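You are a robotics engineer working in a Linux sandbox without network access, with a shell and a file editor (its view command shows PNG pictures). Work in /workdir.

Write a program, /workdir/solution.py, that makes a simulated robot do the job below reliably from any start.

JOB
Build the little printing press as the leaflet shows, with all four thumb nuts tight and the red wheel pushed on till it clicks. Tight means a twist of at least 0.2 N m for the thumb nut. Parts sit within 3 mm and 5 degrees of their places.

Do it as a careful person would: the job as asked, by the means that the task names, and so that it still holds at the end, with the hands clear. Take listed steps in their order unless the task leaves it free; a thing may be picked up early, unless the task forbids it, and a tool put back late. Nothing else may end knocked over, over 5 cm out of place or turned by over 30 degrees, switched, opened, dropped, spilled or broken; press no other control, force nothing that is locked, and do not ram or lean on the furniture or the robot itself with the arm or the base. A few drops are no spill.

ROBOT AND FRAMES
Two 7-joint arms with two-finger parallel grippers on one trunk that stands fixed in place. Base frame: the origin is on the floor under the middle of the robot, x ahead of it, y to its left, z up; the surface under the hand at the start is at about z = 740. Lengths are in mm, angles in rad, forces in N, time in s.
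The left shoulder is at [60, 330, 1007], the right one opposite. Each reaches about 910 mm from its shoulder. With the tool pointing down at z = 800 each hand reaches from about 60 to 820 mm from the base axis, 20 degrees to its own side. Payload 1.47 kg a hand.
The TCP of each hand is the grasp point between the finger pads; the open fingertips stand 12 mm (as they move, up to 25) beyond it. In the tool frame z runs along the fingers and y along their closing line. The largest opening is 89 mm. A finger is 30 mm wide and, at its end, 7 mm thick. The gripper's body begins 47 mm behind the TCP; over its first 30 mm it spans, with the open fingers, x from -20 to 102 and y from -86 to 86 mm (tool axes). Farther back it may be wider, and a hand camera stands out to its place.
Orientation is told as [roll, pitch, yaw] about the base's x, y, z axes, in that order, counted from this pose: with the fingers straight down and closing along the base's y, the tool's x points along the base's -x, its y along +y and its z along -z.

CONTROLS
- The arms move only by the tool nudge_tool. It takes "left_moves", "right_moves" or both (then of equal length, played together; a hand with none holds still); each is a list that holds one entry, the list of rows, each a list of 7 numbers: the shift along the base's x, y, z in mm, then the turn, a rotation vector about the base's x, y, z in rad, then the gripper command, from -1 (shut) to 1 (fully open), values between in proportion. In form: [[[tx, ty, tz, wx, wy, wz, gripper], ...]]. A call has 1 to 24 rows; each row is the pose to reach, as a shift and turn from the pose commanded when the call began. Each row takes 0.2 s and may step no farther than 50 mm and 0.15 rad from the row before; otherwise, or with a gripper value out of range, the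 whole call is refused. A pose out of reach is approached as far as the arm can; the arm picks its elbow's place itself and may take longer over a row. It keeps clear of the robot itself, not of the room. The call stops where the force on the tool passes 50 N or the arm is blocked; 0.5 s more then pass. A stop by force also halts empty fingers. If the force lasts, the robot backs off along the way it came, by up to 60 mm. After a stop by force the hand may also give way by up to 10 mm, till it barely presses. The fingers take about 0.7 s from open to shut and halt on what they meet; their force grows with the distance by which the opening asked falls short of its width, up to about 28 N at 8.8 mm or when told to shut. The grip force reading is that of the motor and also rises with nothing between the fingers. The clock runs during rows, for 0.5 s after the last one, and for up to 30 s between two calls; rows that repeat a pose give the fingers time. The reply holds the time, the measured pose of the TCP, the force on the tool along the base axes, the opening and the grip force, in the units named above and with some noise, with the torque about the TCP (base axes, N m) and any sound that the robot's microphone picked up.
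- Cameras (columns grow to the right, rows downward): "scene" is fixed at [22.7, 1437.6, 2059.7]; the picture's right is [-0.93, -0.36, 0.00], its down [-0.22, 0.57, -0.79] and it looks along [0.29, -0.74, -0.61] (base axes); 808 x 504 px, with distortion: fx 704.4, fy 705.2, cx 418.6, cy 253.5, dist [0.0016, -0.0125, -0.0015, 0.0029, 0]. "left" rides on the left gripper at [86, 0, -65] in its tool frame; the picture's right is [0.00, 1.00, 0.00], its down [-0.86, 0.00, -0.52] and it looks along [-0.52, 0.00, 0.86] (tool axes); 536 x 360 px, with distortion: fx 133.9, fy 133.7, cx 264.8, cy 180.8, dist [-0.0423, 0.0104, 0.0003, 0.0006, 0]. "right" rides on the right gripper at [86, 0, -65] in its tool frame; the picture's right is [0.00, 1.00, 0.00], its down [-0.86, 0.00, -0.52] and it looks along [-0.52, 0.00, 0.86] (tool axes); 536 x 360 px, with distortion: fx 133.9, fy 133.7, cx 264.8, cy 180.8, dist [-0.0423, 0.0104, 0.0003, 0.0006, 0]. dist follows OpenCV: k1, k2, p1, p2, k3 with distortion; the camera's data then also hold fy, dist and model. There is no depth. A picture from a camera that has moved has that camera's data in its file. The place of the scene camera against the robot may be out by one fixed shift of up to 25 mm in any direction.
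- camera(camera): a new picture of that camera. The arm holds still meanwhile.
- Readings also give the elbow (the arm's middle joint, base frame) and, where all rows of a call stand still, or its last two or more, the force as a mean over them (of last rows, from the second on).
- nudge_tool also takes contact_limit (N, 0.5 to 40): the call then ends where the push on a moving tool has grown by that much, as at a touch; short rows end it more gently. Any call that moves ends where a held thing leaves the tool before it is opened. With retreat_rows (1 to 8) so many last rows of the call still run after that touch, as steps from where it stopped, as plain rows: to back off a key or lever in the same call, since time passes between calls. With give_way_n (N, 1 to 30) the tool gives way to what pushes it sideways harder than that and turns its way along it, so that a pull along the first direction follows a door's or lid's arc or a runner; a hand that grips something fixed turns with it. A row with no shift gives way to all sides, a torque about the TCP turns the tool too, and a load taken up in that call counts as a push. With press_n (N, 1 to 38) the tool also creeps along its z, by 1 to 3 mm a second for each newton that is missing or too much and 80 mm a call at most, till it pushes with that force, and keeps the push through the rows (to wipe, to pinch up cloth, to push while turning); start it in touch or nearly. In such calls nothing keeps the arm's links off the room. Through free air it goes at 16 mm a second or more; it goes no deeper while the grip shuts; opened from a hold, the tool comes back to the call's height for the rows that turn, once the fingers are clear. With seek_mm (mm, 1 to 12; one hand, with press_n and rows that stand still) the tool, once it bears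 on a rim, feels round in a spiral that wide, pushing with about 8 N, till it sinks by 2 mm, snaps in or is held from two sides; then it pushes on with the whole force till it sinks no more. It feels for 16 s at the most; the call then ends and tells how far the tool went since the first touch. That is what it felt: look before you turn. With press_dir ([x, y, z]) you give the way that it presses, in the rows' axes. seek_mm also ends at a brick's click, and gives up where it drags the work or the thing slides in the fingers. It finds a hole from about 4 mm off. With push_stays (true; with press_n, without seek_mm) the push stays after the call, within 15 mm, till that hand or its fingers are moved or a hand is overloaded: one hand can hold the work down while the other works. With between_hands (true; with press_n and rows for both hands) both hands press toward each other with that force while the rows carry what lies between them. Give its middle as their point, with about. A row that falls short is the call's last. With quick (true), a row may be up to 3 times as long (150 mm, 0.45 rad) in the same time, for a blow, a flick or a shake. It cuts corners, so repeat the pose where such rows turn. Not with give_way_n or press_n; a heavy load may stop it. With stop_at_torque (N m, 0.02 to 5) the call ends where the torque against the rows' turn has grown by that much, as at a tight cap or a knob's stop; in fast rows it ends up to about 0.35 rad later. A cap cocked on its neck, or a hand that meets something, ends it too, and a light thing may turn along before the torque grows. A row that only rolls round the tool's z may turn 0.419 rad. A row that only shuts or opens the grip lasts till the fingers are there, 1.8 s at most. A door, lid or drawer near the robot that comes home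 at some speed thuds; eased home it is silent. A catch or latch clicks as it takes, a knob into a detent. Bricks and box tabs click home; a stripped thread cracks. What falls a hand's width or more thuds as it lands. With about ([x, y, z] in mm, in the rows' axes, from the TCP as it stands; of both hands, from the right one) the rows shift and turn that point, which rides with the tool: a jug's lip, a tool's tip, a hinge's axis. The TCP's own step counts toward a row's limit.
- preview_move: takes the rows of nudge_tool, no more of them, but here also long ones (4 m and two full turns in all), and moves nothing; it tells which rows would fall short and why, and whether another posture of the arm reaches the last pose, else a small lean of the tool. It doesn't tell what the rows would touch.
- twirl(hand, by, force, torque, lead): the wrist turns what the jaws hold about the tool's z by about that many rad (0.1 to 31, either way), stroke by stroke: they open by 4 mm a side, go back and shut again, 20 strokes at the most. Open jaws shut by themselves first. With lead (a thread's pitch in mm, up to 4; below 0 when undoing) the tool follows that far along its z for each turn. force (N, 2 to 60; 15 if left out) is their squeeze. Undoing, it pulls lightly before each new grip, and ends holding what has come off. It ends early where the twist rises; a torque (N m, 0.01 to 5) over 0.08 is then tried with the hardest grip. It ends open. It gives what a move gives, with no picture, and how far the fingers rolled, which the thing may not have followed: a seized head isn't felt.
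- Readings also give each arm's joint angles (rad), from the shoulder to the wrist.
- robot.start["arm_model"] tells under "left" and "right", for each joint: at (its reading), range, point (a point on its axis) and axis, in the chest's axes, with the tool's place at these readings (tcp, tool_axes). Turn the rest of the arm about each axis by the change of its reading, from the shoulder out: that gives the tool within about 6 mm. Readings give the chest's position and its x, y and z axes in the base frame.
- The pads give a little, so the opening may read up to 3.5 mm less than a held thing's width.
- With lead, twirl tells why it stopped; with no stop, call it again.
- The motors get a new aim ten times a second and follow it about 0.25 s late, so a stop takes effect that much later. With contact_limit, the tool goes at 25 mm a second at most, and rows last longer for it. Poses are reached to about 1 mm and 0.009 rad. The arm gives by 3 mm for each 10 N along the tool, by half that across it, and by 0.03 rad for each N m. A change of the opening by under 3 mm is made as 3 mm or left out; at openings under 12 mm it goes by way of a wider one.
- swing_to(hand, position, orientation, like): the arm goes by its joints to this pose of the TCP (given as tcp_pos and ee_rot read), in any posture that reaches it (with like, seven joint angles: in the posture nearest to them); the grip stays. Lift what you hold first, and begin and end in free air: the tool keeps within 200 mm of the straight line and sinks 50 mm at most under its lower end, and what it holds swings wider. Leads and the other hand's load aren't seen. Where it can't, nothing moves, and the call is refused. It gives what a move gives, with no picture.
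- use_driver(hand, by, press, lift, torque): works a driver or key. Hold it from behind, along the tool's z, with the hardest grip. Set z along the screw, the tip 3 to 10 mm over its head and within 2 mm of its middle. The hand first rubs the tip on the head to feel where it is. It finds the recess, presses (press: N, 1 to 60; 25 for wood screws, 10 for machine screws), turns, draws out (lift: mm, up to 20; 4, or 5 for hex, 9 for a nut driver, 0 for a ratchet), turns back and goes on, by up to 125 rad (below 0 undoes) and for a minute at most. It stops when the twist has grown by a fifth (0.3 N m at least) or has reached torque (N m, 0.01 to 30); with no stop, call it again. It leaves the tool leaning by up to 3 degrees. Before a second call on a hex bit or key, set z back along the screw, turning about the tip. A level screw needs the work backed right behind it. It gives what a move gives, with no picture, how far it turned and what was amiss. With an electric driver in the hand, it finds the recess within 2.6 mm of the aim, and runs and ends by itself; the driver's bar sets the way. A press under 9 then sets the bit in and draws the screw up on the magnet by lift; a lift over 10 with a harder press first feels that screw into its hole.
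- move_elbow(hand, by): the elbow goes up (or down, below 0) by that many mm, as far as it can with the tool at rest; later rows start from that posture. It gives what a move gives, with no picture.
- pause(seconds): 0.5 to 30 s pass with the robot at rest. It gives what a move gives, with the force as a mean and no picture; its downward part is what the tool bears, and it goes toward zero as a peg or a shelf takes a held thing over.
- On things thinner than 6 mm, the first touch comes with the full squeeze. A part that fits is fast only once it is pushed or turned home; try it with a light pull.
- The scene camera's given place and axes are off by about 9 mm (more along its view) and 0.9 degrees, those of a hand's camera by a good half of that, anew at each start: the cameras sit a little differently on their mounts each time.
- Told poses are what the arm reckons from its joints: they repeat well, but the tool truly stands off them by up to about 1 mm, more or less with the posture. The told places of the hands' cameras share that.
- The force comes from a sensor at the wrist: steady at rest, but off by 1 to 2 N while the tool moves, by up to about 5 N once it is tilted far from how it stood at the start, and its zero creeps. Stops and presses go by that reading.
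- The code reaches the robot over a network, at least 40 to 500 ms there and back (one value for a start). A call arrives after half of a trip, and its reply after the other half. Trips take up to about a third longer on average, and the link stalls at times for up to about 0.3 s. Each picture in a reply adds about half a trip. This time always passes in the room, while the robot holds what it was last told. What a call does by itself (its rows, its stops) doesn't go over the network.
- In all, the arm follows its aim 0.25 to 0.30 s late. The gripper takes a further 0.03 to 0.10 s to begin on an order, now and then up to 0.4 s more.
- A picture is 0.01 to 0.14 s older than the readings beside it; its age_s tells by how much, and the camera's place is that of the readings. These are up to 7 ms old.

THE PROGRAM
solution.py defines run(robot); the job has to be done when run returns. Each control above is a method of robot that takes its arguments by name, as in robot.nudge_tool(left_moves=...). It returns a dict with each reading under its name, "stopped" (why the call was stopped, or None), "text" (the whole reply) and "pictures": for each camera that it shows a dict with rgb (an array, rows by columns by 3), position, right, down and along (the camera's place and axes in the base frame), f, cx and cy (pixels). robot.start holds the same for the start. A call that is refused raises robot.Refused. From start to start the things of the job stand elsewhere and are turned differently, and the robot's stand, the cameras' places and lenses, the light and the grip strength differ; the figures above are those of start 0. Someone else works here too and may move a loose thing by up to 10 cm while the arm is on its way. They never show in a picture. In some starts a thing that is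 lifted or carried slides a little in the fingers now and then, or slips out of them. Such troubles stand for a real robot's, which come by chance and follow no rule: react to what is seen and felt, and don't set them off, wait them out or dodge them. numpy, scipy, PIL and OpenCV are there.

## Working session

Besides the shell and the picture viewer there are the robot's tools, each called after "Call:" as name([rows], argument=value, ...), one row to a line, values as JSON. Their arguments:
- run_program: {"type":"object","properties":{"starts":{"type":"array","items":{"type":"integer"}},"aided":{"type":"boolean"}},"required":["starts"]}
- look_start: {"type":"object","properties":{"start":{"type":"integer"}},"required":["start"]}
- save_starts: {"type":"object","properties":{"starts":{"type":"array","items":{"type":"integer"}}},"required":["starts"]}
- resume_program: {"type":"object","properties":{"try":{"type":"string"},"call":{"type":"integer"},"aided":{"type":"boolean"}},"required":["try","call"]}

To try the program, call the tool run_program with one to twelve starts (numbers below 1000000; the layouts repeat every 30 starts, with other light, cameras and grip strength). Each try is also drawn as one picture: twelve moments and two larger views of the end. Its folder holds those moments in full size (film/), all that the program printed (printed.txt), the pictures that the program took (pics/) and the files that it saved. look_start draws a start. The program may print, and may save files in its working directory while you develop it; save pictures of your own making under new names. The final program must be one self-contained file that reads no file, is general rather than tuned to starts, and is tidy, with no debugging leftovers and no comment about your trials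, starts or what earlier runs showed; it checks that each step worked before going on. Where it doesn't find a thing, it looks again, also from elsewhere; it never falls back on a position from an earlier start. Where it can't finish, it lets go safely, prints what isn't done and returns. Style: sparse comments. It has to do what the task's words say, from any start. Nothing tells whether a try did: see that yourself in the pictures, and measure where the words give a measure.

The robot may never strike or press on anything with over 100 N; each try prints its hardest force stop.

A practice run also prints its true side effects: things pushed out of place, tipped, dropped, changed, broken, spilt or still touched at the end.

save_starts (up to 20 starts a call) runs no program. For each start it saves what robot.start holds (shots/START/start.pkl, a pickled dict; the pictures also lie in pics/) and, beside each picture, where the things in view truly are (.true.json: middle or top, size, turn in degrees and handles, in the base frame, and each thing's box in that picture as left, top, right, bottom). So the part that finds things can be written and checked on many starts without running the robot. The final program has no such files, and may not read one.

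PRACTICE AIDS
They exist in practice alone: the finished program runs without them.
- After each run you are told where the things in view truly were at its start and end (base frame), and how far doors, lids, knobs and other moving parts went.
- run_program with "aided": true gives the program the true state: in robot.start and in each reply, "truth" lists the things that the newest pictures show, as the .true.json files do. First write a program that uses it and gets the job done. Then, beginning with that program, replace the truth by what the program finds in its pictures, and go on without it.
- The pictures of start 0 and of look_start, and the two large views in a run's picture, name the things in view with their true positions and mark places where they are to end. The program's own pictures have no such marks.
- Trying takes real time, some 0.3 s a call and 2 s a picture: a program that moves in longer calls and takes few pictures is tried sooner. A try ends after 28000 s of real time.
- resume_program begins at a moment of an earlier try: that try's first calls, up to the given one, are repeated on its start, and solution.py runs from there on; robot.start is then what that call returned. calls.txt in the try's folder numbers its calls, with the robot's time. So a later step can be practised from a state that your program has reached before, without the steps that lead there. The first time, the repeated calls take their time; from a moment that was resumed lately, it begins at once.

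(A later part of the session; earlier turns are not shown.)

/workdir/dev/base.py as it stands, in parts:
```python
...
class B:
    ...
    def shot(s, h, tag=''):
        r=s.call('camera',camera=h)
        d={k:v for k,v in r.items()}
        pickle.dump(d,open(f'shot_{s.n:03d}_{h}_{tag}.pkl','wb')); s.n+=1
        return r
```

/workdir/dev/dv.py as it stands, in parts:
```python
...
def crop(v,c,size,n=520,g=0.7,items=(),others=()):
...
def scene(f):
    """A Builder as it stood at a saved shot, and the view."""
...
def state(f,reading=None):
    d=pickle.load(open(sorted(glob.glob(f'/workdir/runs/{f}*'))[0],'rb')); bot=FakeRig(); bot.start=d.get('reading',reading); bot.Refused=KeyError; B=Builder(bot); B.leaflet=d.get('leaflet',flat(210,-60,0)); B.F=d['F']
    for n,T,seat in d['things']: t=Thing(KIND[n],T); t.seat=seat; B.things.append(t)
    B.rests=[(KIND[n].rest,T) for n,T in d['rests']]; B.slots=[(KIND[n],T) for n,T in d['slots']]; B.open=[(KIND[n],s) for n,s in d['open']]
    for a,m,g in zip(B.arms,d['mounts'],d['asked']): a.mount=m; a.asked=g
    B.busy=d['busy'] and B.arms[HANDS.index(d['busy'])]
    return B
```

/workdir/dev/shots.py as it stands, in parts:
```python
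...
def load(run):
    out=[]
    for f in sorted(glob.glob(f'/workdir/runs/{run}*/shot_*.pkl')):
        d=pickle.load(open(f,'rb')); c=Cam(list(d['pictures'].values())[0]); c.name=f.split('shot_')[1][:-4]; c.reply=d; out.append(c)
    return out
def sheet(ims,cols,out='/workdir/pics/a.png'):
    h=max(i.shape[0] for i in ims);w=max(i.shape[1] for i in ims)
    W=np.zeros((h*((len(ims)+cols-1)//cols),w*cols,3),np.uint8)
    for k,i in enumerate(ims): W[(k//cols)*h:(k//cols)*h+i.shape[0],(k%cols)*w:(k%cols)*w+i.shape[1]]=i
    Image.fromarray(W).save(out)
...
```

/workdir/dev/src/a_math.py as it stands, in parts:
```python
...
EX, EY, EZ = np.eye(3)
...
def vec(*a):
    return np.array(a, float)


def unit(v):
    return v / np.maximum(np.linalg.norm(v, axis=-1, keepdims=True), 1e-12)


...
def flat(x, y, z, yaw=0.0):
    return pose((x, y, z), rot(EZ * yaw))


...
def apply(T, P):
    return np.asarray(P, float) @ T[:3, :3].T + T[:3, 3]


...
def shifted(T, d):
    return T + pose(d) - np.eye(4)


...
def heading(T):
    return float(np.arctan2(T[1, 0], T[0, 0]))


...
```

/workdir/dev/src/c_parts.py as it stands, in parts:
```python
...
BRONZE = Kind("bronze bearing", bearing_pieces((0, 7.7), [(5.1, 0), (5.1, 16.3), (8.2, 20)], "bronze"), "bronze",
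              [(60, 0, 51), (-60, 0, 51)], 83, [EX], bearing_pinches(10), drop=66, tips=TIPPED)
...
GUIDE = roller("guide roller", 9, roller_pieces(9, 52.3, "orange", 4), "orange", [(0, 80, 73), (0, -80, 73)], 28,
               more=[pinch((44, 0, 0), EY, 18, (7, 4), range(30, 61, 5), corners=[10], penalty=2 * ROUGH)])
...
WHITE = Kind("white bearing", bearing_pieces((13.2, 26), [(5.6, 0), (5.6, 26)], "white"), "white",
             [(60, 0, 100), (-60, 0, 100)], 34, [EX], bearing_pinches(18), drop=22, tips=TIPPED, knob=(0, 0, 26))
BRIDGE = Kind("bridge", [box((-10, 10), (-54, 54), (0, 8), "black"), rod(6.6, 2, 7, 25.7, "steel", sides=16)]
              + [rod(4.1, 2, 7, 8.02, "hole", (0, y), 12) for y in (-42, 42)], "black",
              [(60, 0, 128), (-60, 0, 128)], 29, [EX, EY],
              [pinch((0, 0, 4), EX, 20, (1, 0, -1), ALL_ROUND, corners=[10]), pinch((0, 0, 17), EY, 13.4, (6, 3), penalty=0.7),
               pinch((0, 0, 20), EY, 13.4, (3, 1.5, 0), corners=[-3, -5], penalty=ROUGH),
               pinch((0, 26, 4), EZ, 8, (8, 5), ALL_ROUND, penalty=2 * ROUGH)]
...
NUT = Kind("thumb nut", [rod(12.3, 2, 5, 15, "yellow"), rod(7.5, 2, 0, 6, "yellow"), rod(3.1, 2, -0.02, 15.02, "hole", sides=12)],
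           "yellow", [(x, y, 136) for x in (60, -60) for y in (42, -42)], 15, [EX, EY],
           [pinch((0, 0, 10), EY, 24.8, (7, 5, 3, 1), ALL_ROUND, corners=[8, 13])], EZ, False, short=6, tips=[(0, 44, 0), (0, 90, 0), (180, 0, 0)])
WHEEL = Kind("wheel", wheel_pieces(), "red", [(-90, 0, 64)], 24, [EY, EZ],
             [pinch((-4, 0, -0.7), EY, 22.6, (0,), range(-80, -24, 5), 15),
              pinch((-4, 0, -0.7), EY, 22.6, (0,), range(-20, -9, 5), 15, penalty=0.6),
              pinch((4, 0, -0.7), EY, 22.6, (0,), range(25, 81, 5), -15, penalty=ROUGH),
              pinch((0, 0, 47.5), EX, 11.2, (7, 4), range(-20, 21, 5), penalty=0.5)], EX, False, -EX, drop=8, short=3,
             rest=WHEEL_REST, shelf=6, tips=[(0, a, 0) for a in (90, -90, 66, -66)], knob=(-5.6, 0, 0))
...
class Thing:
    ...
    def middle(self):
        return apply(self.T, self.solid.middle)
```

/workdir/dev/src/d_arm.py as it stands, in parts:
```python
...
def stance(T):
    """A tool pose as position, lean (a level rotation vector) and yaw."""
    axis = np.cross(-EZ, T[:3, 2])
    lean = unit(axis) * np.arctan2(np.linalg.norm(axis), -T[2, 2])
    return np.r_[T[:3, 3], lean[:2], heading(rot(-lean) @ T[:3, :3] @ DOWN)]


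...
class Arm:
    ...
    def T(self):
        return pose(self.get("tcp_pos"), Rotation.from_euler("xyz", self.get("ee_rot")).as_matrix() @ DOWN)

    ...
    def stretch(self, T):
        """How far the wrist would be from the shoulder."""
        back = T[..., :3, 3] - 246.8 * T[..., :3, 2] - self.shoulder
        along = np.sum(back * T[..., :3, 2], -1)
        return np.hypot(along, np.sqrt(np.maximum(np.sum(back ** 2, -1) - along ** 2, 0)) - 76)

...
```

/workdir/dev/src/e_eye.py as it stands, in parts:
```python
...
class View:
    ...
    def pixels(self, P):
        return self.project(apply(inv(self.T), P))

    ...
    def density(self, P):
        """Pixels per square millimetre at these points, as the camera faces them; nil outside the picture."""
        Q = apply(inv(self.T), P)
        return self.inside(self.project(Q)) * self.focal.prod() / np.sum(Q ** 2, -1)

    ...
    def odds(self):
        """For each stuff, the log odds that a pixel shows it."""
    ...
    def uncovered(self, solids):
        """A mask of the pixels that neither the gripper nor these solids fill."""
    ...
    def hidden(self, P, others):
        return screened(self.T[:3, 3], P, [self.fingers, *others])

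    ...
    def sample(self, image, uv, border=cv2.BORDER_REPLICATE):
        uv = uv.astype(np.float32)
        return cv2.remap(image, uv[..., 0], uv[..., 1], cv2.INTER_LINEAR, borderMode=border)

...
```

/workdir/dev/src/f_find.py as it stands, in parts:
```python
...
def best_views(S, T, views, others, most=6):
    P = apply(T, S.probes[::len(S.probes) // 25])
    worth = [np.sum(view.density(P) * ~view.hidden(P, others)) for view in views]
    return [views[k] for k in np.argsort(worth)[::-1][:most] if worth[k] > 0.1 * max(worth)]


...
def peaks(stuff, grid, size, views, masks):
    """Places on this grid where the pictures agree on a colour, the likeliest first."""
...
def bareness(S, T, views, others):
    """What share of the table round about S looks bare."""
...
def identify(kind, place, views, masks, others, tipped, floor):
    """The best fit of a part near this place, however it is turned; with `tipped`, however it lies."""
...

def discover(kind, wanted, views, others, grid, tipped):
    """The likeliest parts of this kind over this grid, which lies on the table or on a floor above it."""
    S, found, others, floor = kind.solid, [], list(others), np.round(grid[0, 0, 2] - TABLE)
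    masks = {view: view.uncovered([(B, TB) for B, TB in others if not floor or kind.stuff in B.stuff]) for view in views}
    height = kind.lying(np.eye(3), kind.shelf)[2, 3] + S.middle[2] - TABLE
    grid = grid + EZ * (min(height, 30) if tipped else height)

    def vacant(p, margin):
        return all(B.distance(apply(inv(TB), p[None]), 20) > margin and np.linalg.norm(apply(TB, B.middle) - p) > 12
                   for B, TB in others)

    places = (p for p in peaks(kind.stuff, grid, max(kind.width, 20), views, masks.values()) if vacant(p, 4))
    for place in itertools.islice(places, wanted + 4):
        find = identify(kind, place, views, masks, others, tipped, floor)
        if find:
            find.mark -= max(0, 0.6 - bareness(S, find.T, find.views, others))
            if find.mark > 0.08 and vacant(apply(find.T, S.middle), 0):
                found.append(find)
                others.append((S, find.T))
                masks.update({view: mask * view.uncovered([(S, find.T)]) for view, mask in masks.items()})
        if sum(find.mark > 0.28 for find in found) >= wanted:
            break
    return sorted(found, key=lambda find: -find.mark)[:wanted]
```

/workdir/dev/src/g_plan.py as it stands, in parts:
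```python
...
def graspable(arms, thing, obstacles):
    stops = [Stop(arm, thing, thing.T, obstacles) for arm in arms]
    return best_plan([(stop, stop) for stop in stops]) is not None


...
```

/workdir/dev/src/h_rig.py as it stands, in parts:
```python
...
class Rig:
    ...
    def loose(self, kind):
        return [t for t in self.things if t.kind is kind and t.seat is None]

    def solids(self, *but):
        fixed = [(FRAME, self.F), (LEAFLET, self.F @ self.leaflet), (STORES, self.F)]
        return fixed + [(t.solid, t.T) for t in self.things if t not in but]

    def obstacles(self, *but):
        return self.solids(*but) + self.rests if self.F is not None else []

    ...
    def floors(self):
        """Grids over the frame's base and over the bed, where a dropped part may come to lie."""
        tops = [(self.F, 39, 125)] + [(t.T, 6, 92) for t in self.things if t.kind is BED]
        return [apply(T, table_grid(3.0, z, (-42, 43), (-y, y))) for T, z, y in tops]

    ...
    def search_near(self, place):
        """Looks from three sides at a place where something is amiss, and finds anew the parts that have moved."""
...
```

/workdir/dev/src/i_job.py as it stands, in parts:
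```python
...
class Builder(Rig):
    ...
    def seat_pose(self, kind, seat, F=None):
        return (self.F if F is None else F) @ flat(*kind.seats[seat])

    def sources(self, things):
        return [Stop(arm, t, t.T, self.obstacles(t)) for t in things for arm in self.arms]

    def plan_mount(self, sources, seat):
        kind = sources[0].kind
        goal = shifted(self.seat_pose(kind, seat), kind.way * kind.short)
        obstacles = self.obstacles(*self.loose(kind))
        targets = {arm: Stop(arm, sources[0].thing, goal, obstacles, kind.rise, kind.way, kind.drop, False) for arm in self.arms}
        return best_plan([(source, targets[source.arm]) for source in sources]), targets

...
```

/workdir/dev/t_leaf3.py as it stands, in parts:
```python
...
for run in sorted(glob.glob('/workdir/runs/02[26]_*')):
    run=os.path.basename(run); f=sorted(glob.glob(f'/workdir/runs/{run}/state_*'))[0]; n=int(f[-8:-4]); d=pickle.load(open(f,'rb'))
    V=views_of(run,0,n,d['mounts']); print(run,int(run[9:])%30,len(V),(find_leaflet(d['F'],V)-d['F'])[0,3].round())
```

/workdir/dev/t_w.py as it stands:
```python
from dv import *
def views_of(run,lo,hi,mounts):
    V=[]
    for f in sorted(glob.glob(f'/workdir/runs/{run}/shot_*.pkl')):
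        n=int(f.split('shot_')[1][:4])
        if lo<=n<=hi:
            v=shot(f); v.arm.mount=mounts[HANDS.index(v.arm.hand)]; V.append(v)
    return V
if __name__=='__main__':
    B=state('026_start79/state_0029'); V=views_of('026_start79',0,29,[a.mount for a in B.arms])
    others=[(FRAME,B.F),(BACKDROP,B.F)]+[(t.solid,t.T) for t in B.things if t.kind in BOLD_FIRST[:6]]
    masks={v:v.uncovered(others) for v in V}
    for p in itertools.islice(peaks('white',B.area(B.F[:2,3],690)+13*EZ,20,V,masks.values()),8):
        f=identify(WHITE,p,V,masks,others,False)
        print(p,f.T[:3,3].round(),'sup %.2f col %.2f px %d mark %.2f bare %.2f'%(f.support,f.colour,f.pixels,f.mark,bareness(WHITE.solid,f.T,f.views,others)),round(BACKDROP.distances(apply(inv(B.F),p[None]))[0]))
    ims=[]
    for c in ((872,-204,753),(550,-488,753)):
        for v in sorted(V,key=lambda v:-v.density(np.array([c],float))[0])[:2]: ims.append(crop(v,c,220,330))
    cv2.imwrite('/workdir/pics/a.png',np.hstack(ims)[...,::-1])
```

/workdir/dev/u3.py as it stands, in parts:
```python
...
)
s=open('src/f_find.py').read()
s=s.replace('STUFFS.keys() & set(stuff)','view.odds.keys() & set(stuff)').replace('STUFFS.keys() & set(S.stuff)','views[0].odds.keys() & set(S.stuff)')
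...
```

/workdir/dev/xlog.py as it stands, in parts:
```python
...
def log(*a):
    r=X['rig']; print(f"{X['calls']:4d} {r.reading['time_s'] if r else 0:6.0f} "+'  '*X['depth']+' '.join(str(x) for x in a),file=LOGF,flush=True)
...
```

View /workdir/pics/a.png

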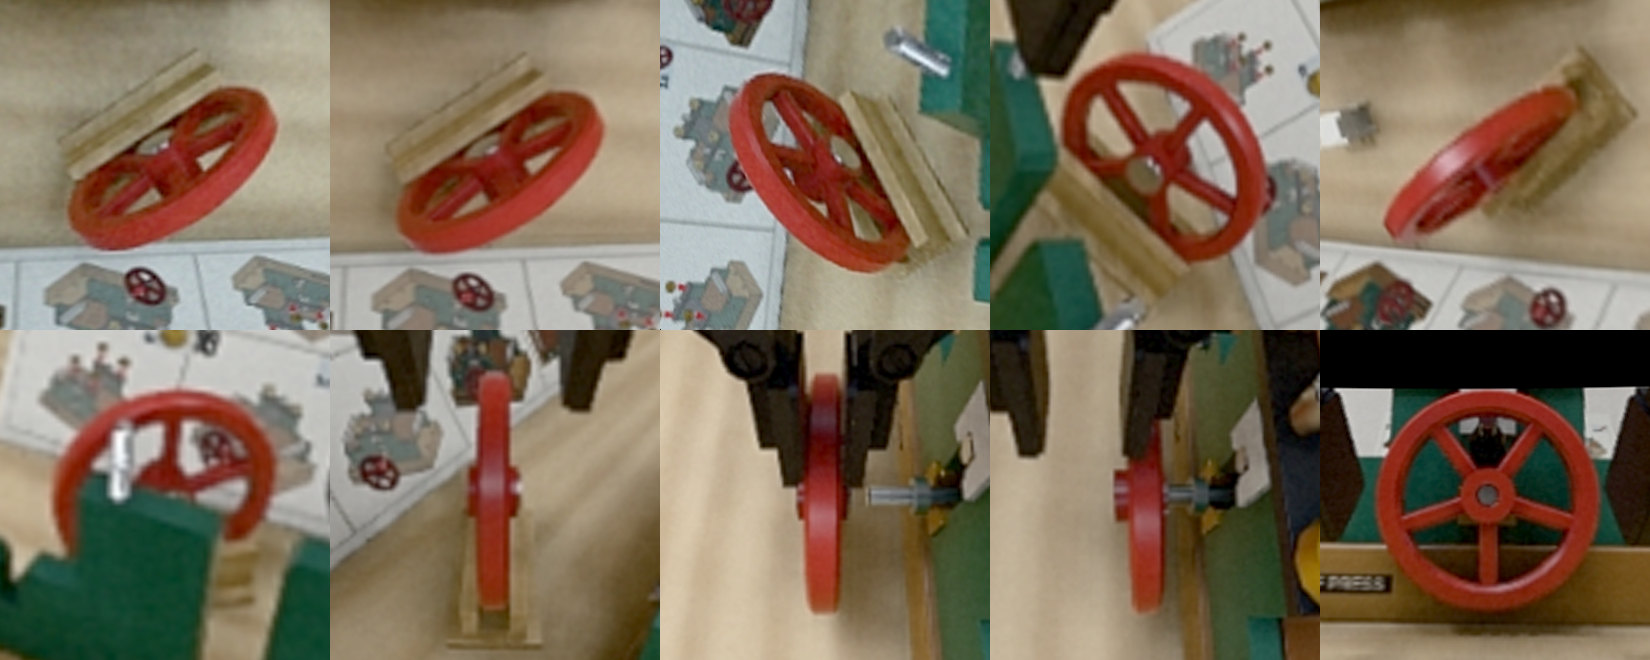

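```bash
cd /workdir/dev; export OMP_NUM_THREADS=1 OPENBLAS_NUM_THREADS=1; cat > t_2.py <<'E'
from t_w import *
ims=[]
for run,ns in (('034_start1034',('0507','0522','0527','0539','0543','0550','0568','0598')),('034_start1025',('0555','0562'))):
  for n in ns:
    B,a,v=scene(f'{run}/shot_{n}')
    if a.load: T=v.tool@a.load.hold; it=[(NUT.solid,T)]
    elif B.loose(NUT): T=B.loose(NUT)[0].T; it=[(NUT.solid,T)]
    else: T=flat(428,1,745); it=[]
    ims.append(crop(v,apply(T,NUT.solid.middle),70,330,items=it))
for n in ('0604','0607','0609','0611','0613','0669','0671','0673'):
    v=shot(f'034_start1034/shot_{n}'); ims.append(crop(v,(619,-61,840),130,330))
sheet(ims,5,'/workdir/pics/a.png')
E
python t_2.py
```

```text
(no output)
```

View /workdir/pics/a.png

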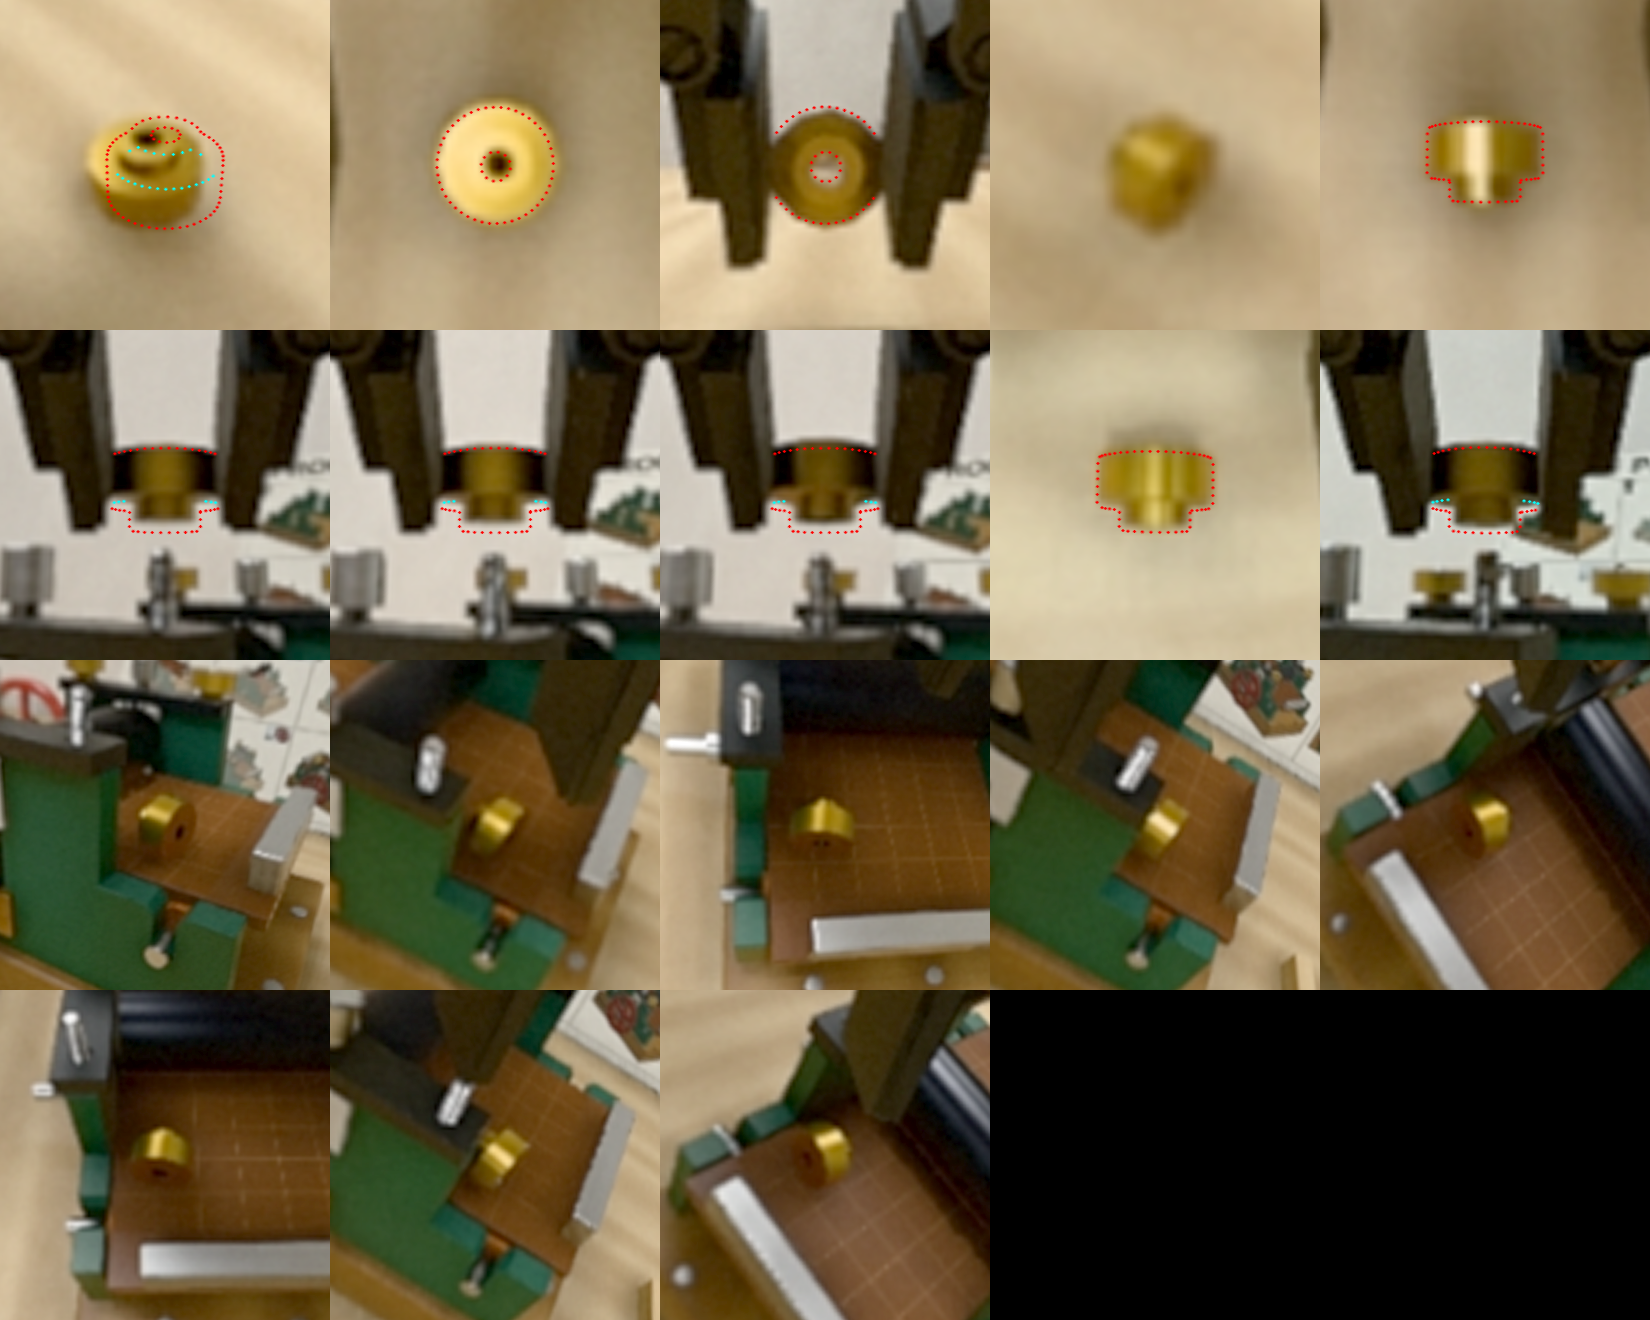

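```bash
cd /workdir/dev; export OMP_NUM_THREADS=1 OPENBLAS_NUM_THREADS=1; cat > t_3.py <<'E'
from t_w import *
B=state('034_start1034/state_0502'); B.things.remove(B.loose(NUT)[0]); M=[a.mount for a in B.arms]
for lo,hi in ((609,613),(669,673),(615,642)):
    V=views_of('034_start1034',lo,hi,M)
    others=B.solids(); masks={v:v.uncovered([(S,T) for S,T in others if 'yellow' in S.stuff]) for v in V}
    for floor in B.floors():
        ps=list(itertools.islice(peaks('yellow',floor+EZ*7.5,24,V,masks.values()),3)); print(lo,floor[0,0,2],ps)
        for f in discover(NUT,1,V,others,floor,True): print('   ',apply(f.T,NUT.solid.middle),f.T[2,2].round(2),'sup %.2f col %.2f px %d mark %.2f bare %.2f'%(f.support,f.colour,f.pixels,f.mark,bareness(NUT.solid,f.T,f.views,others)))
    f=identify(NUT,vec(619,-61,836),V,masks,others,True,88.)
    print('  id ',apply(f.T,NUT.solid.middle),f.T[2,2].round(2),'sup %.2f col %.2f px %d mark %.2f bare %.2f'%(f.support,f.colour,f.pixels,f.mark,bareness(NUT.solid,f.T,f.views,others)))
    t=Thing(NUT,f.T); print(graspable(B.arms,t,B.obstacles()))
E
python t_3.py; awk '$1>=95 && $1<=175' ../runs/034_start1048/log.txt | cut -c1-200; ls ../runs/034_start1048/state*
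```

```text
609 779.0260021233967 []
609 827.9331345248802 [array([620.21, -59.87, 835.5 ])]
  id  [616.74 -63.4  838.47] 0.72 sup 0.21 col 1.00 px 952 mark -0.14 bare 1.00
True
669 779.0260021233967 [array([608.19, -19.67, 786.5 ])]
669 827.9331345248802 [array([620.21, -56.87, 835.5 ])]
  id  [617.66 -66.24 839.61] 0.0 sup 0.33 col 0.76 px 906 mark -0.07 bare 1.00
False
615 779.0260021233967 []
615 827.9331345248802 [array([617.21, -62.87, 835.51])]
    [619.45 -64.31 839.09] 0.0 sup 0.28 col 1.90 px 1344 mark 0.08 bare 1.00
  id  [619.44 -64.35 839.16] 0.0 sup 0.27 col 1.90 px 1344 mark 0.07 bare 1.00
False
  97    252     load 0.6 [-0.1 -0.1  0.2 -0.  -0.2 -0. ] 
  97    252     frame [ 0.2 -0.6 -0.8]
 100    257     creep [ 0.7 -0.  75.5] [-0.3 -0.3  0.5] STOP
 102    268     creep [-0.4  0.5  7. ] [ 1.6  1.3 -1.5] STOP
 104    275     creep [ 0.1 -0.4  0.6] [ 0.4 -0.7 -0.7] 
 110    285 frame [ 0.2 -0.3 -0.3]
 110    285 gauge [-0.6 -0.4 -3.6] 0.52 2.9 
 110    285 mount bronze bearing 1
 110    285   take <right bronze bearing@[ 625. -592.  750.] w18.7 gap43 d2 [ -0.   0. 152.]->[  0.  -0. -90.]>
 114    294     examine 0.47 [-0.2 -1.3 -0.1  0.  -0.  -0.2] 
 115    300     creep [0.  0.1 0.6] [0.  0.  0.3] 
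 117    303     held gap 18.7 
 117    303   set_in <right bronze bearing@[ 624. -593.  750.] w18.7 gap43 d2 [  0.   0. 152.]->[  0.  -0. -90.]> 1
 121    313     load 0.64 [ 0.   0.  -0.1 -0.  -0.4  0. ] 
 121    313     frame [ 0.2 -0.2 -0.1]
 125    324     creep [-0.1 -0.6  0.3] [ 0.1 -2.7  0.8] 
 131    334 frame [-0.2 -0.1  0. ]
 131    334 gauge [ 0.2 -0.   0.5] 0.49 2.5 
 131    334 mount drive roller 0
 131    334   take <right drive roller@[658.  10. 766.] w36 gap60 d0 [  6.  -0. 175.]->[   0.   -0. -180.]>
 135    343     examine 0.29 [-0.2  0.1 -0.8 -0.  -0.1  0. ] 
 136    350     creep [-0.5  0.  -0.6] [ 0.4  0.  -0.1] 
 138    353     held gap 36.4 
 138    353   set_in <right drive roller@[658.  10. 766.] w36 gap60 d0 [  6.  -1. 175.]->[   0.   -0. -180.]> 0
 141    360     load 0.54 [-0.  -0.4 -0.  -0.  -0.4 -0.1] 
 141    360     frame [ 0.3 -0.4 -0.5]
 144    369     creep [-0.2 -0.1 23.1] [0.4 0.5 0.8] STOP
 146    377     creep [0.2 0.  1.9] [-0.6  2.5  2.6] 
 149    381 frame [ 0.3 -0.6 -0.2]
 149    381 gauge [-0.7 -0.2 -1.4] 0.3 2.0 
 149    381 mount guide roller 0
 149    381   take <left guide roller@[684. 149. 758.] w18 gap42 d0 [ -0.  -5. 176.]->[ -12.   -5. -179.]>
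 151    388     swing right
 155    394     examine 0.45 [-0.4  0.4 -0.5 -0.  -0.1 -0.4] 
 156    400     creep [ 0.4 -0.6  0.6] [0.1 0.2 0.2] 
 158    404     held gap 18.0 
 158    404   set_in <left guide roller@[684. 150. 758.] w18 gap42 d0 [ -0.  -5. 175.]->[ -12.   -5. -179.]> 0
 161    410     load 0.64 [ 0.5  0.2 -0.3 -0.   0.1  0.2] 
 161    410     frame [-0.  -1.5  0.4]
 164    416     creep [-0.3 -0.2  2.1] [0.  0.2 3.6] 
 167    421 frame [ 0.1 -1.7 -0. ]
 167    421 gauge [ 0.2  0.2 -0.2] 0.84 2.8 
 167    421 mount guide roller 1
 167    421   shift
 167    421     take <left guide roller@[688. 201. 757.] w18 gap42 d0 [  0.  -0. 175.]->[  0.   0. 176.]>
 170    427       examine 0.51 [ 0.4 -0.9 -0.5 -0.  -0.1 -0.2] 
 171    433       creep [-0.1 -0.5 -0.2] [-0.1  0.1  0. ] 
 173    436       held gap 18.0 
 173    436     set_down left 0.0
 175    438       load 0.71 [-0.3  0.1 -0.4 -0.  -0.3  0. ] 
../runs/034_start1048/state_0029.pkl
../runs/034_start1048/state_0086.pkl
../runs/034_start1048/state_0110.pkl
../runs/034_start1048/state_0131.pkl
../runs/034_start1048/state_0149.pkl
../runs/034_start1048/state_0167.pkl
../runs/034_start1048/state_1762.pkl
```

```bash
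cd /workdir/dev; export OMP_NUM_THREADS=1 OPENBLAS_NUM_THREADS=1; awk '$1>=175 && $1<=215' ../runs/034_start1048/log.txt | cut -c1-200; cat > t_4.py <<'E'
from t_w import *
B=state('034_start1048/state_0167'); print(B.F[:3,3],[ (k.name,T[:3,3].round(),round(np.degrees(heading(T)))) for k,T in B.slots])
for t in B.things: print(t.kind.name,t.middle.round(),t.seat)
g=B.loose(GUIDE)[0]
plan,targets=B.plan_mount(B.sources([g]),1); print(plan)
for a,s in targets.items(): print(a.hand,len(s.cost),np.isfinite(s.cost).sum(),s.checked.sum(), sorted(set(s.grasps[np.isfinite(s.cost)])))
for k,T in B.slots:
    if k is GUIDE:
        for dx in (0,-3,3):
            g.T=shifted(T,dx*EY); src=B.sources([g]); plan,targets=B.plan_mount(src,1); print(T[:3,3].round(),dx,plan and plan.arm.hand,[(len(s.cost),np.isfinite(s.cost).sum()) for s in src])
            if plan: print(np.degrees(stance(g.T@plan.turn@plan.hold)[3:]),np.degrees(stance(plan.goal@plan.hold)[3:]),plan.arm.stretch(plan.goal@plan.hold),plan.arm.stretch(g.T@plan.turn@plan.hold))
E
python t_4.py
```

```text
 175    438       load 0.71 [-0.3  0.1 -0.4 -0.  -0.3  0. ] 
 177    443       creep [0.2 0.3 2.8] [0.  0.3 0.9] STOP
 179    448   shift
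 179    448     take <left guide roller@[684. 150. 757.] w18 gap42 d0 [ -0.  -0. 176.]->[  0.   0. 175.]>
 182    452       examine 0.45 [ 0.5  0.5 -0.4 -0.  -0.1  0.1] 
 183    458       creep [ 0.7  0.3 -0. ] [ 0.1  0.1 -0.1] 
 185    462       held gap 18.0 
 185    462     set_down left 0.0
 187    464       load 0.72 [-0.1  0.1 -0.7 -0.   0.   0.2] 
 189    469       creep [ 0.2 -0.9  3.3] [0.  0.1 1.1] STOP
 191    473   shift
 191    473     take <left guide roller@[689. 200. 757.] w18 gap42 d0 [ -0.   0. 176.]->[  0.   0. 176.]>
 194    477       examine 0.54 [ 0.6  0.4  0.   0.  -0.   0.1] 
 195    483       creep [-0.1 -0.5 -0.2] [0.  0.  0.2] 
 197    487       held gap 18.0 
 197    487     set_down left 0.0
 199    489       load 0.77 [ 0.7  0.2 -0.3 -0.  -0.3 -0. ] 
 201    494       creep [ 0.8 -0.3  3.5] [-0.1  0.2  1.1] STOP
 203    498   shift
 203    498     take <left guide roller@[685. 149. 757.] w18 gap42 d0 [  0.   0. 176.]->[  0.   0. 175.]>
 206    502       examine 0.41 [0.1 0.8 0.1 0.  0.  0.1] 
 207    508       creep [-0.3  0.5 -0.3] [ 0.   0.  -0.3] 
 209    512       held gap 18.0 
 209    512     set_down left 0.0
 211    514       load 0.73 [-0.   0.2 -0.3 -0.  -0.1 -0. ] 
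 213    519       creep [ 0.2 -0.4  3.6] [-0.2 -0.2  1.1] STOP
 215    523   shift
 215    523     take <left guide roller@[689. 200. 757.] w18 gap42 d0 [  0.  -0. 175.]->[  0.   0. 176.]>
[ 649.77 -198.42  740.03] [('wheel', array([803., -26., 798.]), -12), ('bed', array([ 853., -513.,  754.]), -86), ('top roller', array([678.,  83., 768.]), -5), ('guide roller', array([688., 201., 758.]), -5), ('guide roller', array([684., 149., 758.]), -4), ('drive roller', array([672.,   9., 766.]), -5)]
wheel [803. -26. 798.] None
bed [ 854. -513.  765.] None
top roller [678.  83. 768.] None
guide roller [688. 201. 757.] None
guide roller [ 650. -118.  813.] 0
drive roller [ 635. -199.  804.] 0
bridge [ 630. -430.  753.] None
bridge [ 354. -408.  752.] None
white bearing [ 635. -662.  753.] None
white bearing [ 533. -518.  753.] None
thumb nut [520. 270. 748.] None
thumb nut [497.  35. 747.] None
thumb nut [411. -85. 747.] None
thumb nut [828. 117. 748.] None
bronze bearing [ 590. -199.  801.] 1
bronze bearing [ 710. -198.  801.] 0
None
left 104 102 2 [np.int64(18), np.int64(32), np.int64(39), np.int64(43), np.int64(45), np.int64(47), np.int64(49), np.int64(51), np.int64(53), np.int64(54), np.int64(55), np.int64(57), np.int64(58), np.int64(59), np.int64(60), np.int64(61), np.int64(62), np.int64(63), np.int64(64), np.int64(65), np.int64(66), np.int64(67), np.int64(68), np.int64(69), np.int64(71), np.int64(72), np.int64(73), np.int64(77), np.int64(80), np.int64(81), np.int64(96), np.int64(100), np.int64(101), np.int64(104), np.int64(105), np.int64(106), np.int64(108), np.int64(109), np.int64(112), np.int64(113), np.int64(114), np.int64(115), np.int64(116), np.int64(117), np.int64(118), np.int64(119), np.int64(120), np.int64(122), np.int64(123), np.int64(124), np.int64(126), np.int64(127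), np.int64(128), np.int64(130), np.int64(132), np.int64(134), np.int64(138), np.int64(142), np.int64(149), np.int64(167)]
right 2880 2880 0 [np.int64(4), np.int64(5), np.int64(6), np.int64(7), np.int64(8), np.int64(9), np.int64(10), np.int64(11), np.int64(12), np.int64(13), np.int64(14), np.int64(15), np.int64(16), np.int64(17), np.int64(18), np.int64(19), np.int64(20), np.int64(21), np.int64(22), np.int64(23), np.int64(24), np.int64(25), np.int64(26), np.int64(27), np.int64(28), np.int64(29), np.int64(30), np.int64(31), np.int64(32), np.int64(33), np.int64(34), np.int64(35), np.int64(36), np.int64(37), np.int64(38), np.int64(39), np.int64(40), np.int64(41), np.int64(42), np.int64(43), np.int64(44), np.int64(45), np.int64(46), np.int64(47), np.int64(48), np.int64(49), np.int64(50), np.int64(51), np.int64(52), np.int64(53), np.int64(54), np.int64(55), np.int64(56), np.int64(57), np.int64(58), np.int64(59), np.int64(60), np.int64(61), np.int64(62), np.int64(63), np.int64(64), np.int64(65), np.int64(66), np.int64(67), np.int64(68), np.int64(69), np.int64(70), np.int64(71), np.int64(72), np.int64(73), np.int64(74), np.int64(75), np.int64(76), np.int64(77), np.int64(78), np.int64(79), np.int64(80), np.int64(81), np.int64(82), np.int64(83), np.int64(84), np.int64(85), np.int64(86), np.int64(87), np.int64(88), np.int64(89), np.int64(90), np.int64(91), np.int64(92), np.int64(93), np.int64(94), np.int64(95), np.int64(96), np.int64(97), np.int64(98), np.int64(99), np.int64(100), np.int64(101), np.int64(102), np.int64(103), np.int64(104), np.int64(105), np.int64(106), np.int64(107), np.int64(108), np.int64(109), np.int64(110), np.int64(111), np.int64(112), np.int64(113), np.int64(114), np.int64(115), np.int64(116), np.int64(117), np.int64(118), np.int64(119), np.int64(120), np.int64(121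), np.int64(122), np.int64(123), np.int64(124), np.int64(125), np.int64(126), np.int64(127), np.int64(128), np.int64(129), np.int64(130), np.int64(131), np.int64(132), np.int64(133), np.int64(134), np.int64(135), np.int64(136), np.int64(137), np.int64(138), np.int64(139), np.int64(140), np.int64(141), np.int64(142), np.int64(143), np.int64(144), np.int64(145), np.int64(146), np.int64(147), np.int64(148), np.int64(149), np.int64(150), np.int64(151), np.int64(152), np.int64(153), np.int64(154), np.int64(155), np.int64(156), np.int64(157), np.int64(158), np.int64(159), np.int64(160), np.int64(161), np.int64(162), np.int64(163), np.int64(164), np.int64(165), np.int64(166), np.int64(167), np.int64(168), np.int64(169), np.int64(170), np.int64(171), np.int64(172), np.int64(173), np.int64(174), np.int64(175)]
[688. 201. 758.] 0 left [(432, np.int64(402)), (151, np.int64(151))]
[ -0.82  -9.95 175.29] [ -35.55  -10.74 -176.7 ] 641.4973730775205 520.4933643605491
[688. 201. 758.] -3 left [(418, np.int64(388)), (141, np.int64(141))]
[ -0.82  -9.95 175.29] [ -35.55  -10.74 -176.7 ] 641.4973730775205 521.1318880461846
[688. 201. 758.] 3 left [(436, np.int64(404)), (147, np.int64(147))]
[ -0.82  -9.95 175.29] [ -35.55  -10.74 -176.7 ] 641.4973730775205 519.8692358700677
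[684. 149. 758.] 0 right [(457, np.int64(417)), (238, np.int64(220))]
[ -1.92 -24.83 175.57] [ 11.31 -25.19 177.38] 414.6462572399465 639.0121395025727
[684. 149. 758.] -3 right [(449, np.int64(411)), (230, np.int64(214))]
[ -1.92 -24.83 175.57] [ 11.31 -25.19 177.38] 414.6462572399465 636.9853835621338
[684. 149. 758.] 3 right [(471, np.int64(431)), (240, np.int64(222))]
[ -1.92 -24.83 175.57] [ 11.31 -25.19 177.38] 414.6462572399465 641.0457853383093
```

```bash
cd /workdir/dev; export OMP_NUM_THREADS=1 OPENBLAS_NUM_THREADS=1; cat > t_5.py <<'E'
from t_w import *
def vote(T, views, others, r=7.0):
    a = np.arange(12) * np.pi / 6; out=[]
    for side in (-1, 1):
        P = apply(T, np.c_[0 * a + 11 * side, r * np.cos(a), r * np.sin(a)]); s=n=1e-9
        for view in views:
            slant = side * unit(view.T[:3, 3] - P) @ T[:3, 0]
            weight = view.density(P) * np.maximum(slant - 0.2, 0) * ~view.hidden(P, others)
            s += side * weight @ view.sample(view.odds["red"], view.pixels(P[None]))[0]; n+=weight.sum()
        out+=[s/n,n]
    return np.array(out)
for run in sorted(glob.glob('/workdir/runs/03[124]_*'))+sorted(glob.glob('/workdir/runs/02[67]_*')):
    run=run.split('/')[-1]
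    try:
        f=sorted(glob.glob(f'/workdir/runs/{run}/state_*'))[0]; B=state(run+'/'+f.split('/')[-1]); V=views_of(run,0,int(f[-8:-4]),[a.mount for a in B.arms])
        w=B.loose(WHEEL)[0]
    except Exception as e: print(run,repr(e)); continue
    others=B.solids(w); line=f'{run} {np.degrees(heading(w.T)):.0f} {vote(w.T,best_views(w.solid,w.T,V,others),others)}'
    print(line,flush=True)
E
python t_5.py
```

```text
031_start71 -25 [-0.4   0.96  1.    0.  ]
031_start79 3 [1.48 2.77 1.   0.  ]
031_start80 -12 [0.59 2.81 1.   0.  ]
031_start83 -15 [0.56 2.77 1.   0.  ]
031_start84 -2 [0.25 2.02 1.   0.  ]
031_start86 -21 [-0.15  1.43  1.    0.  ]
031_start87 11 [1.39 2.81 1.   0.  ]
031_start89 17 [0.21 2.78 1.   0.  ]
032_start101 -25 [-0.06  1.74  1.    0.  ]
032_start106 -20 [-0.11  1.27  1.    0.  ]
032_start108 -0 [-0.32  2.26  1.    0.  ]
032_start114 -1 [0.01 2.03 1.   0.  ]
032_start118 -13 [0.24 2.11 1.   0.  ]
032_start90 13 [0.21 4.92 1.   0.  ]
032_start91 22 [0.37 3.41 1.   0.  ]
032_start93 17 [0.54 3.13 1.   0.  ]
034_start1022 -4 [0.36 2.2  1.   0.  ]
034_start1025 9 [0.46 3.08 1.   0.  ]
034_start1026 -1 [0.06 2.69 1.   0.  ]
034_start1028 2 [-0.21  2.47  1.    0.  ]
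034_start1029 -144 [ 1.    0.   -0.66  3.2 ]
034_start1030 20 [0.05 1.98 1.   0.  ]
034_start1032 -22 [0.09 0.97 1.   0.  ]
034_start1034 5 [0.18 2.76 1.   0.  ]
034_start1042 3 [0.33 3.36 1.   0.  ]
034_start1048 -12 [0.16 2.39 1.   0.  ]
026_start63 18 [0.83 3.35 1.   0.  ]
026_start65 9 [-0.39  3.21  1.    0.  ]
026_start68 1 [0.21 3.01 1.   0.  ]
026_start70 20 [1.17 2.54 1.   0.  ]
026_start74 5 [0.31 2.68 1.   0.  ]
026_start79 3 [1.67 2.79 1.   0.  ]
026_start81 -13 [-0.29  1.91  1.    0.  ]
026_start85 3 [0.22 2.66 1.   0.  ]
027_start64 -3 [0.38 3.22 1.   0.  ]
027_start67 10 [0.78 2.9  1.   0.  ]
027_start71 -25 [-0.    0.94  1.    0.  ]
027_start73 17 [0.36 3.19 1.   0.  ]
027_start75 13 [-0.44  3.    1.    0.  ]
027_start76 -21 [0.04 1.72 1.   0.  ]
027_start77 25 [0.54 3.6  1.   0.  ]
027_start79 3 [1.81 2.78 1.   0.  ]
```

```bash
cd /workdir/dev; export OMP_NUM_THREADS=1 OPENBLAS_NUM_THREADS=1; cat > t_5.py <<'E'
from t_w import *
def vote(T, views, others, r=6.5):
    a = np.arange(12) * np.pi / 6; out=[]
    for side in (-1, 1):
        P = apply(T, np.c_[0 * a + 11 * side, r * np.cos(a), r * np.sin(a)]); s=n=1e-9
        for view in views:
            slant = side * unit(view.T[:3, 3] - P) @ T[:3, 0]
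            weight = view.density(P) * np.maximum(slant - 0.2, 0) * ~view.hidden(P, others)
            c=view.sample(view.rgb, view.pixels(P[None]))[0]
            s += weight @ np.log((c[:,0]+.02)/(c[:,1]+.02)); n+=weight.sum()
        out+=[s/n,n]
    return np.array(out)
for run in sorted(glob.glob('/workdir/runs/03[124]_*')):
    run=run.split('/')[-1]
    try:
        f=sorted(glob.glob(f'/workdir/runs/{run}/state_*'))[0]; B=state(run+'/'+f.split('/')[-1]); V=views_of(run,0,int(f[-8:-4]),[a.mount for a in B.arms])
        w=B.loose(WHEEL)[0]
    except Exception as e: print(run,repr(e)); continue
    others=B.solids(w); line=f'{run} {np.degrees(heading(w.T)):.0f} {vote(w.T,best_views(w.solid,w.T,V,others),others)}'
    print(line,flush=True)
B=state('034_start1029/state_0530'); T=B.seat_pose(WHEEL,0); T=shifted(T,vec(1,0,0))
for v in views_of('034_start1029',560,1300,[a.mount for a in B.arms])[:8]: print(v.name,vote(T,[v],[]),vote(T,[v],[],7.5))
E
python t_5.py; grep -l "wheel slipped" ../runs/*/log.txt
```

```text
031_start71 -25 [0.42 0.96 1.   0.  ]
031_start79 3 [0.37 2.77 1.   0.  ]
031_start80 -12 [0.29 2.81 1.   0.  ]
031_start83 -15 [0.29 2.77 1.   0.  ]
031_start84 -2 [0.33 2.02 1.   0.  ]
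031_start86 -21 [0.4  1.43 1.   0.  ]
031_start87 11 [0.47 2.81 1.   0.  ]
031_start89 17 [0.35 2.78 1.   0.  ]
032_start101 -25 [0.38 1.74 1.   0.  ]
032_start106 -20 [0.38 1.27 1.   0.  ]
032_start108 -0 [0.39 2.26 1.   0.  ]
032_start114 -1 [0.34 2.03 1.   0.  ]
032_start118 -13 [0.34 2.11 1.   0.  ]
032_start90 13 [0.33 4.92 1.   0.  ]
032_start91 22 [0.34 3.41 1.   0.  ]
032_start93 17 [0.32 3.13 1.   0.  ]
034_start1022 -4 [0.3 2.2 1.  0. ]
034_start1025 9 [0.27 3.08 1.   0.  ]
034_start1026 -1 [0.37 2.69 1.   0.  ]
034_start1028 2 [0.3  2.47 1.   0.  ]
034_start1029 -144 [1.   0.   0.23 3.11]
034_start1030 20 [0.36 1.98 1.   0.  ]
034_start1032 -22 [0.33 0.97 1.   0.  ]
034_start1034 5 [0.35 2.76 1.   0.  ]
034_start1042 3 [0.35 3.35 1.   0.  ]
034_start1048 -12 [0.38 2.39 1.   0.  ]
0591_left_ [1.38 7.73 1.   0.  ] [1.49 7.72 1.   0.  ]
0627_left_ [1.16 0.76 1.   0.  ] [1.15 0.76 1.   0.  ]
0666_right_ [1.37 8.14 1.   0.  ] [1.51 8.13 1.   0.  ]
0701_right_ [1.02 0.98 1.   0.  ] [0.93 0.98 1.   0.  ]
0736_right_ [1.33 8.2  1.   0.  ] [1.47 8.19 1.   0.  ]
0772_right_ [1.12 0.95 1.   0.  ] [1.01 0.96 1.   0.  ]
0811_left_ [1.41 7.72 1.   0.  ] [1.49 7.71 1.   0.  ]
0847_left_ [1.21 0.81 1.   0.  ] [1.16 0.82 1.   0.  ]
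```

```bash
cd /workdir/dev; export OMP_NUM_THREADS=1 OPENBLAS_NUM_THREADS=1; cat > t_6.py <<'E'
from t_w import *
import re
src=open('src/f_find.py').read(); i=src.index('def discover'); exec(src[i:].replace('find.mark > 0.08','find.mark > -0.3'))
for run in sorted(glob.glob('/workdir/runs/03[124]_*')):
    run=run.split('/')[-1]; fs=sorted(glob.glob(f'/workdir/runs/{run}/shot_*search_near.pkl'))
    for k in range(0,len(fs)-2,3):
        B,a,v=scene(run+'/'+fs[k+2].split('/')[-1]); V=[shot(f) for f in fs[k:k+3]]
        if np.linalg.norm(v.tool[:2,3]-B.F[:2,3])>220: continue
        for kind in (BRONZE,WHITE,BRIDGE,NUT):
            for floor in B.floors():
                for f in discover(kind,1,V,B.solids(),floor,True):
                    if f.pixels>200: print(run,v.name[:4],kind.name,(apply(f.T,kind.solid.middle)-B.F[:3,3]).round(),f.T[2,2].round(2),'sup %.2f col %.2f px %d mark %.2f'%(f.support,f.colour,f.pixels,f.mark),flush=True)
E
timeout 560 python t_6.py
```

```text
Traceback (most recent call last):
  File "/workdir/dev/t_6.py", line 12, in <module>
    if f.pixels>200: print(run,v.name[:4],kind.name,(apply(f.T,kind.solid.middle)-B.F[:3,3]).round(),f.T[2,2].round(2),'sup %.2f col %.2f px %d mark %.2f'%(f.support,f.colour,f.pixels,f.mark),flush=True)
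                               ^^^^^^
AttributeError: 'View' object has no attribute 'name'
```

```bash
cd /workdir/dev; export OMP_NUM_THREADS=1 OPENBLAS_NUM_THREADS=1; sed -i 's/print(run,v.name\[:4\]/print(run,V[2].name[:4]/' t_6.py; timeout 560 python t_6.py
```

```text
031_start71 0082 bronze bearing [-46. -62.  49.] 1.0 sup 0.26 col 0.84 px 234 mark -0.12
031_start71 0568 bronze bearing [ -8. -85.  97.] 0.0 sup 0.20 col 1.59 px 215 mark -0.03
031_start71 0574 bronze bearing [-10. -85.  97.] 0.0 sup 0.20 col 1.48 px 221 mark -0.06
031_start71 0664 bronze bearing [-23. -86.  95.] 0.05 sup 0.31 col 1.42 px 367 mark 0.05
031_start71 0670 bronze bearing [-23. -87.  94.] 0.06 sup 0.33 col 1.46 px 356 mark 0.07
031_start71 0676 bronze bearing [ 12. -85.  96.] 0.04 sup 0.26 col 1.72 px 385 mark 0.05
031_start71 0682 bronze bearing [-22. -86.  95.] 0.05 sup 0.30 col 1.48 px 375 mark 0.04
031_start71 0771 bronze bearing [-16. -85.  98.] -0.0 sup 0.26 col 1.40 px 223 mark -0.01
031_start71 0777 bronze bearing [ -7. -85.  97.] 0.0 sup 0.21 col 1.68 px 206 mark -0.00
031_start71 0783 bronze bearing [ -8. -85.  97.] 0.0 sup 0.19 col 1.72 px 209 mark -0.02
031_start71 0789 bronze bearing [ -8. -85.  97.] 0.0 sup 0.19 col 1.62 px 214 mark -0.03
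031_start71 0876 bronze bearing [-22. -87.  94.] -0.09 sup 0.29 col 1.16 px 340 mark -0.03
031_start71 0882 bronze bearing [-22. -87.  94.] 0.08 sup 0.36 col 1.23 px 324 mark 0.06
031_start71 0888 bronze bearing [  5. -86.  95.] 0.05 sup 0.26 col 1.56 px 379 mark 0.02
031_start71 0894 bronze bearing [-22. -87.  94.] 0.04 sup 0.35 col 1.25 px 367 mark 0.05
031_start71 0983 bronze bearing [ -8. -85.  97.] -0.0 sup 0.20 col 1.60 px 216 mark -0.03
031_start71 0989 bronze bearing [-16. -84.  98.] 0.0 sup 0.25 col 1.47 px 224 mark -0.01
031_start71 0995 bronze bearing [-10. -85.  97.] 0.0 sup 0.20 col 1.61 px 218 mark -0.02
031_start71 0995 bridge [-24. -26. 103.] -0.93 sup 0.33 col 1.19 px 324 mark 0.02
031_start71 1001 bronze bearing [ -8. -85.  97.] 0.0 sup 0.20 col 1.64 px 211 mark -0.02
031_start71 1088 bronze bearing [-22. -87.  94.] 0.05 sup 0.31 col 1.11 px 341 mark -0.01
031_start71 1094 bronze bearing [ 18. -84.  96.] -0.12 sup 0.20 col 1.63 px 338 mark -0.02
031_start71 1100 bronze bearing [  9. -84.  97.] 0.04 sup 0.22 col 1.65 px 397 mark -0.00
031_start71 1106 bronze bearing [-21. -92.  95.] 0.96 sup 0.25 col 1.39 px 371 mark -0.02
031_start71 1197 bronze bearing [-14. -84.  98.] -1.0 sup 0.19 col 1.39 px 230 mark -0.09
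031_start71 1197 bridge [-69.   4.  98.] 0.0 sup 0.19 col 1.56 px 323 mark -0.05
031_start71 1203 bronze bearing [-16. -85.  98.] -0.0 sup 0.25 col 1.44 px 223 mark -0.01
031_start71 1209 bronze bearing [ -8. -85.  97.] -0.0 sup 0.19 col 1.59 px 212 mark -0.04
031_start71 1215 bronze bearing [-16. -84.  98.] -0.0 sup 0.24 col 1.32 px 224 mark -0.04
031_start83 0328 bronze bearing [ 10. 100.  49.] -0.19 sup 0.25 col 1.82 px 220 mark 0.05
031_start83 0328 bronze bearing [-9. 28. 98.] 1.0 sup 0.12 col 1.95 px 485 mark -0.08
031_start86 0408 bronze bearing [  8. -27.  98.] 1.0 sup 0.05 col 1.61 px 542 mark -0.18
032_start101 0621 bronze bearing [28. 29. 94.] 0.04 sup 0.31 col 1.61 px 839 mark 0.08
032_start101 0621 thumb nut [  6. -42.  95.] 1.0 sup 0.71 col 1.97 px 683 mark 0.51
032_start108 0147 bronze bearing [  74. -428.   27.] -1.0 sup 0.34 col 1.61 px 280 mark 0.11
034_start1025 0466 bronze bearing [-15. -90.  96.] 0.97 sup 0.29 col 1.69 px 212 mark 0.07
034_start1032 0698 bronze bearing [-10. -88.  98.] -0.0 sup 0.25 col 0.67 px 369 mark -0.17
034_start1034 0613 bronze bearing [  27. -115.   49.] -0.0 sup 0.26 col 1.77 px 529 mark 0.06
034_start1034 0613 bronze bearing [-25.  89.  93.] -0.1 sup 0.31 col 2.06 px 448 mark 0.11
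034_start1034 0613 thumb nut [-33. -64.  98.] 0.72 sup 0.21 col 1.00 px 952 mark -0.14
034_start1034 0673 bronze bearing [ -20. -109.   51.] 0.05 sup 0.12 col 2.38 px 459 mark -0.08
034_start1034 0673 bronze bearing [-24.  86.  95.] 0.14 sup 0.38 col 1.62 px 312 mark 0.15
034_start1034 0673 thumb nut [-33. -67. 100.] 0.0 sup 0.33 col 0.76 px 905 mark -0.06
```

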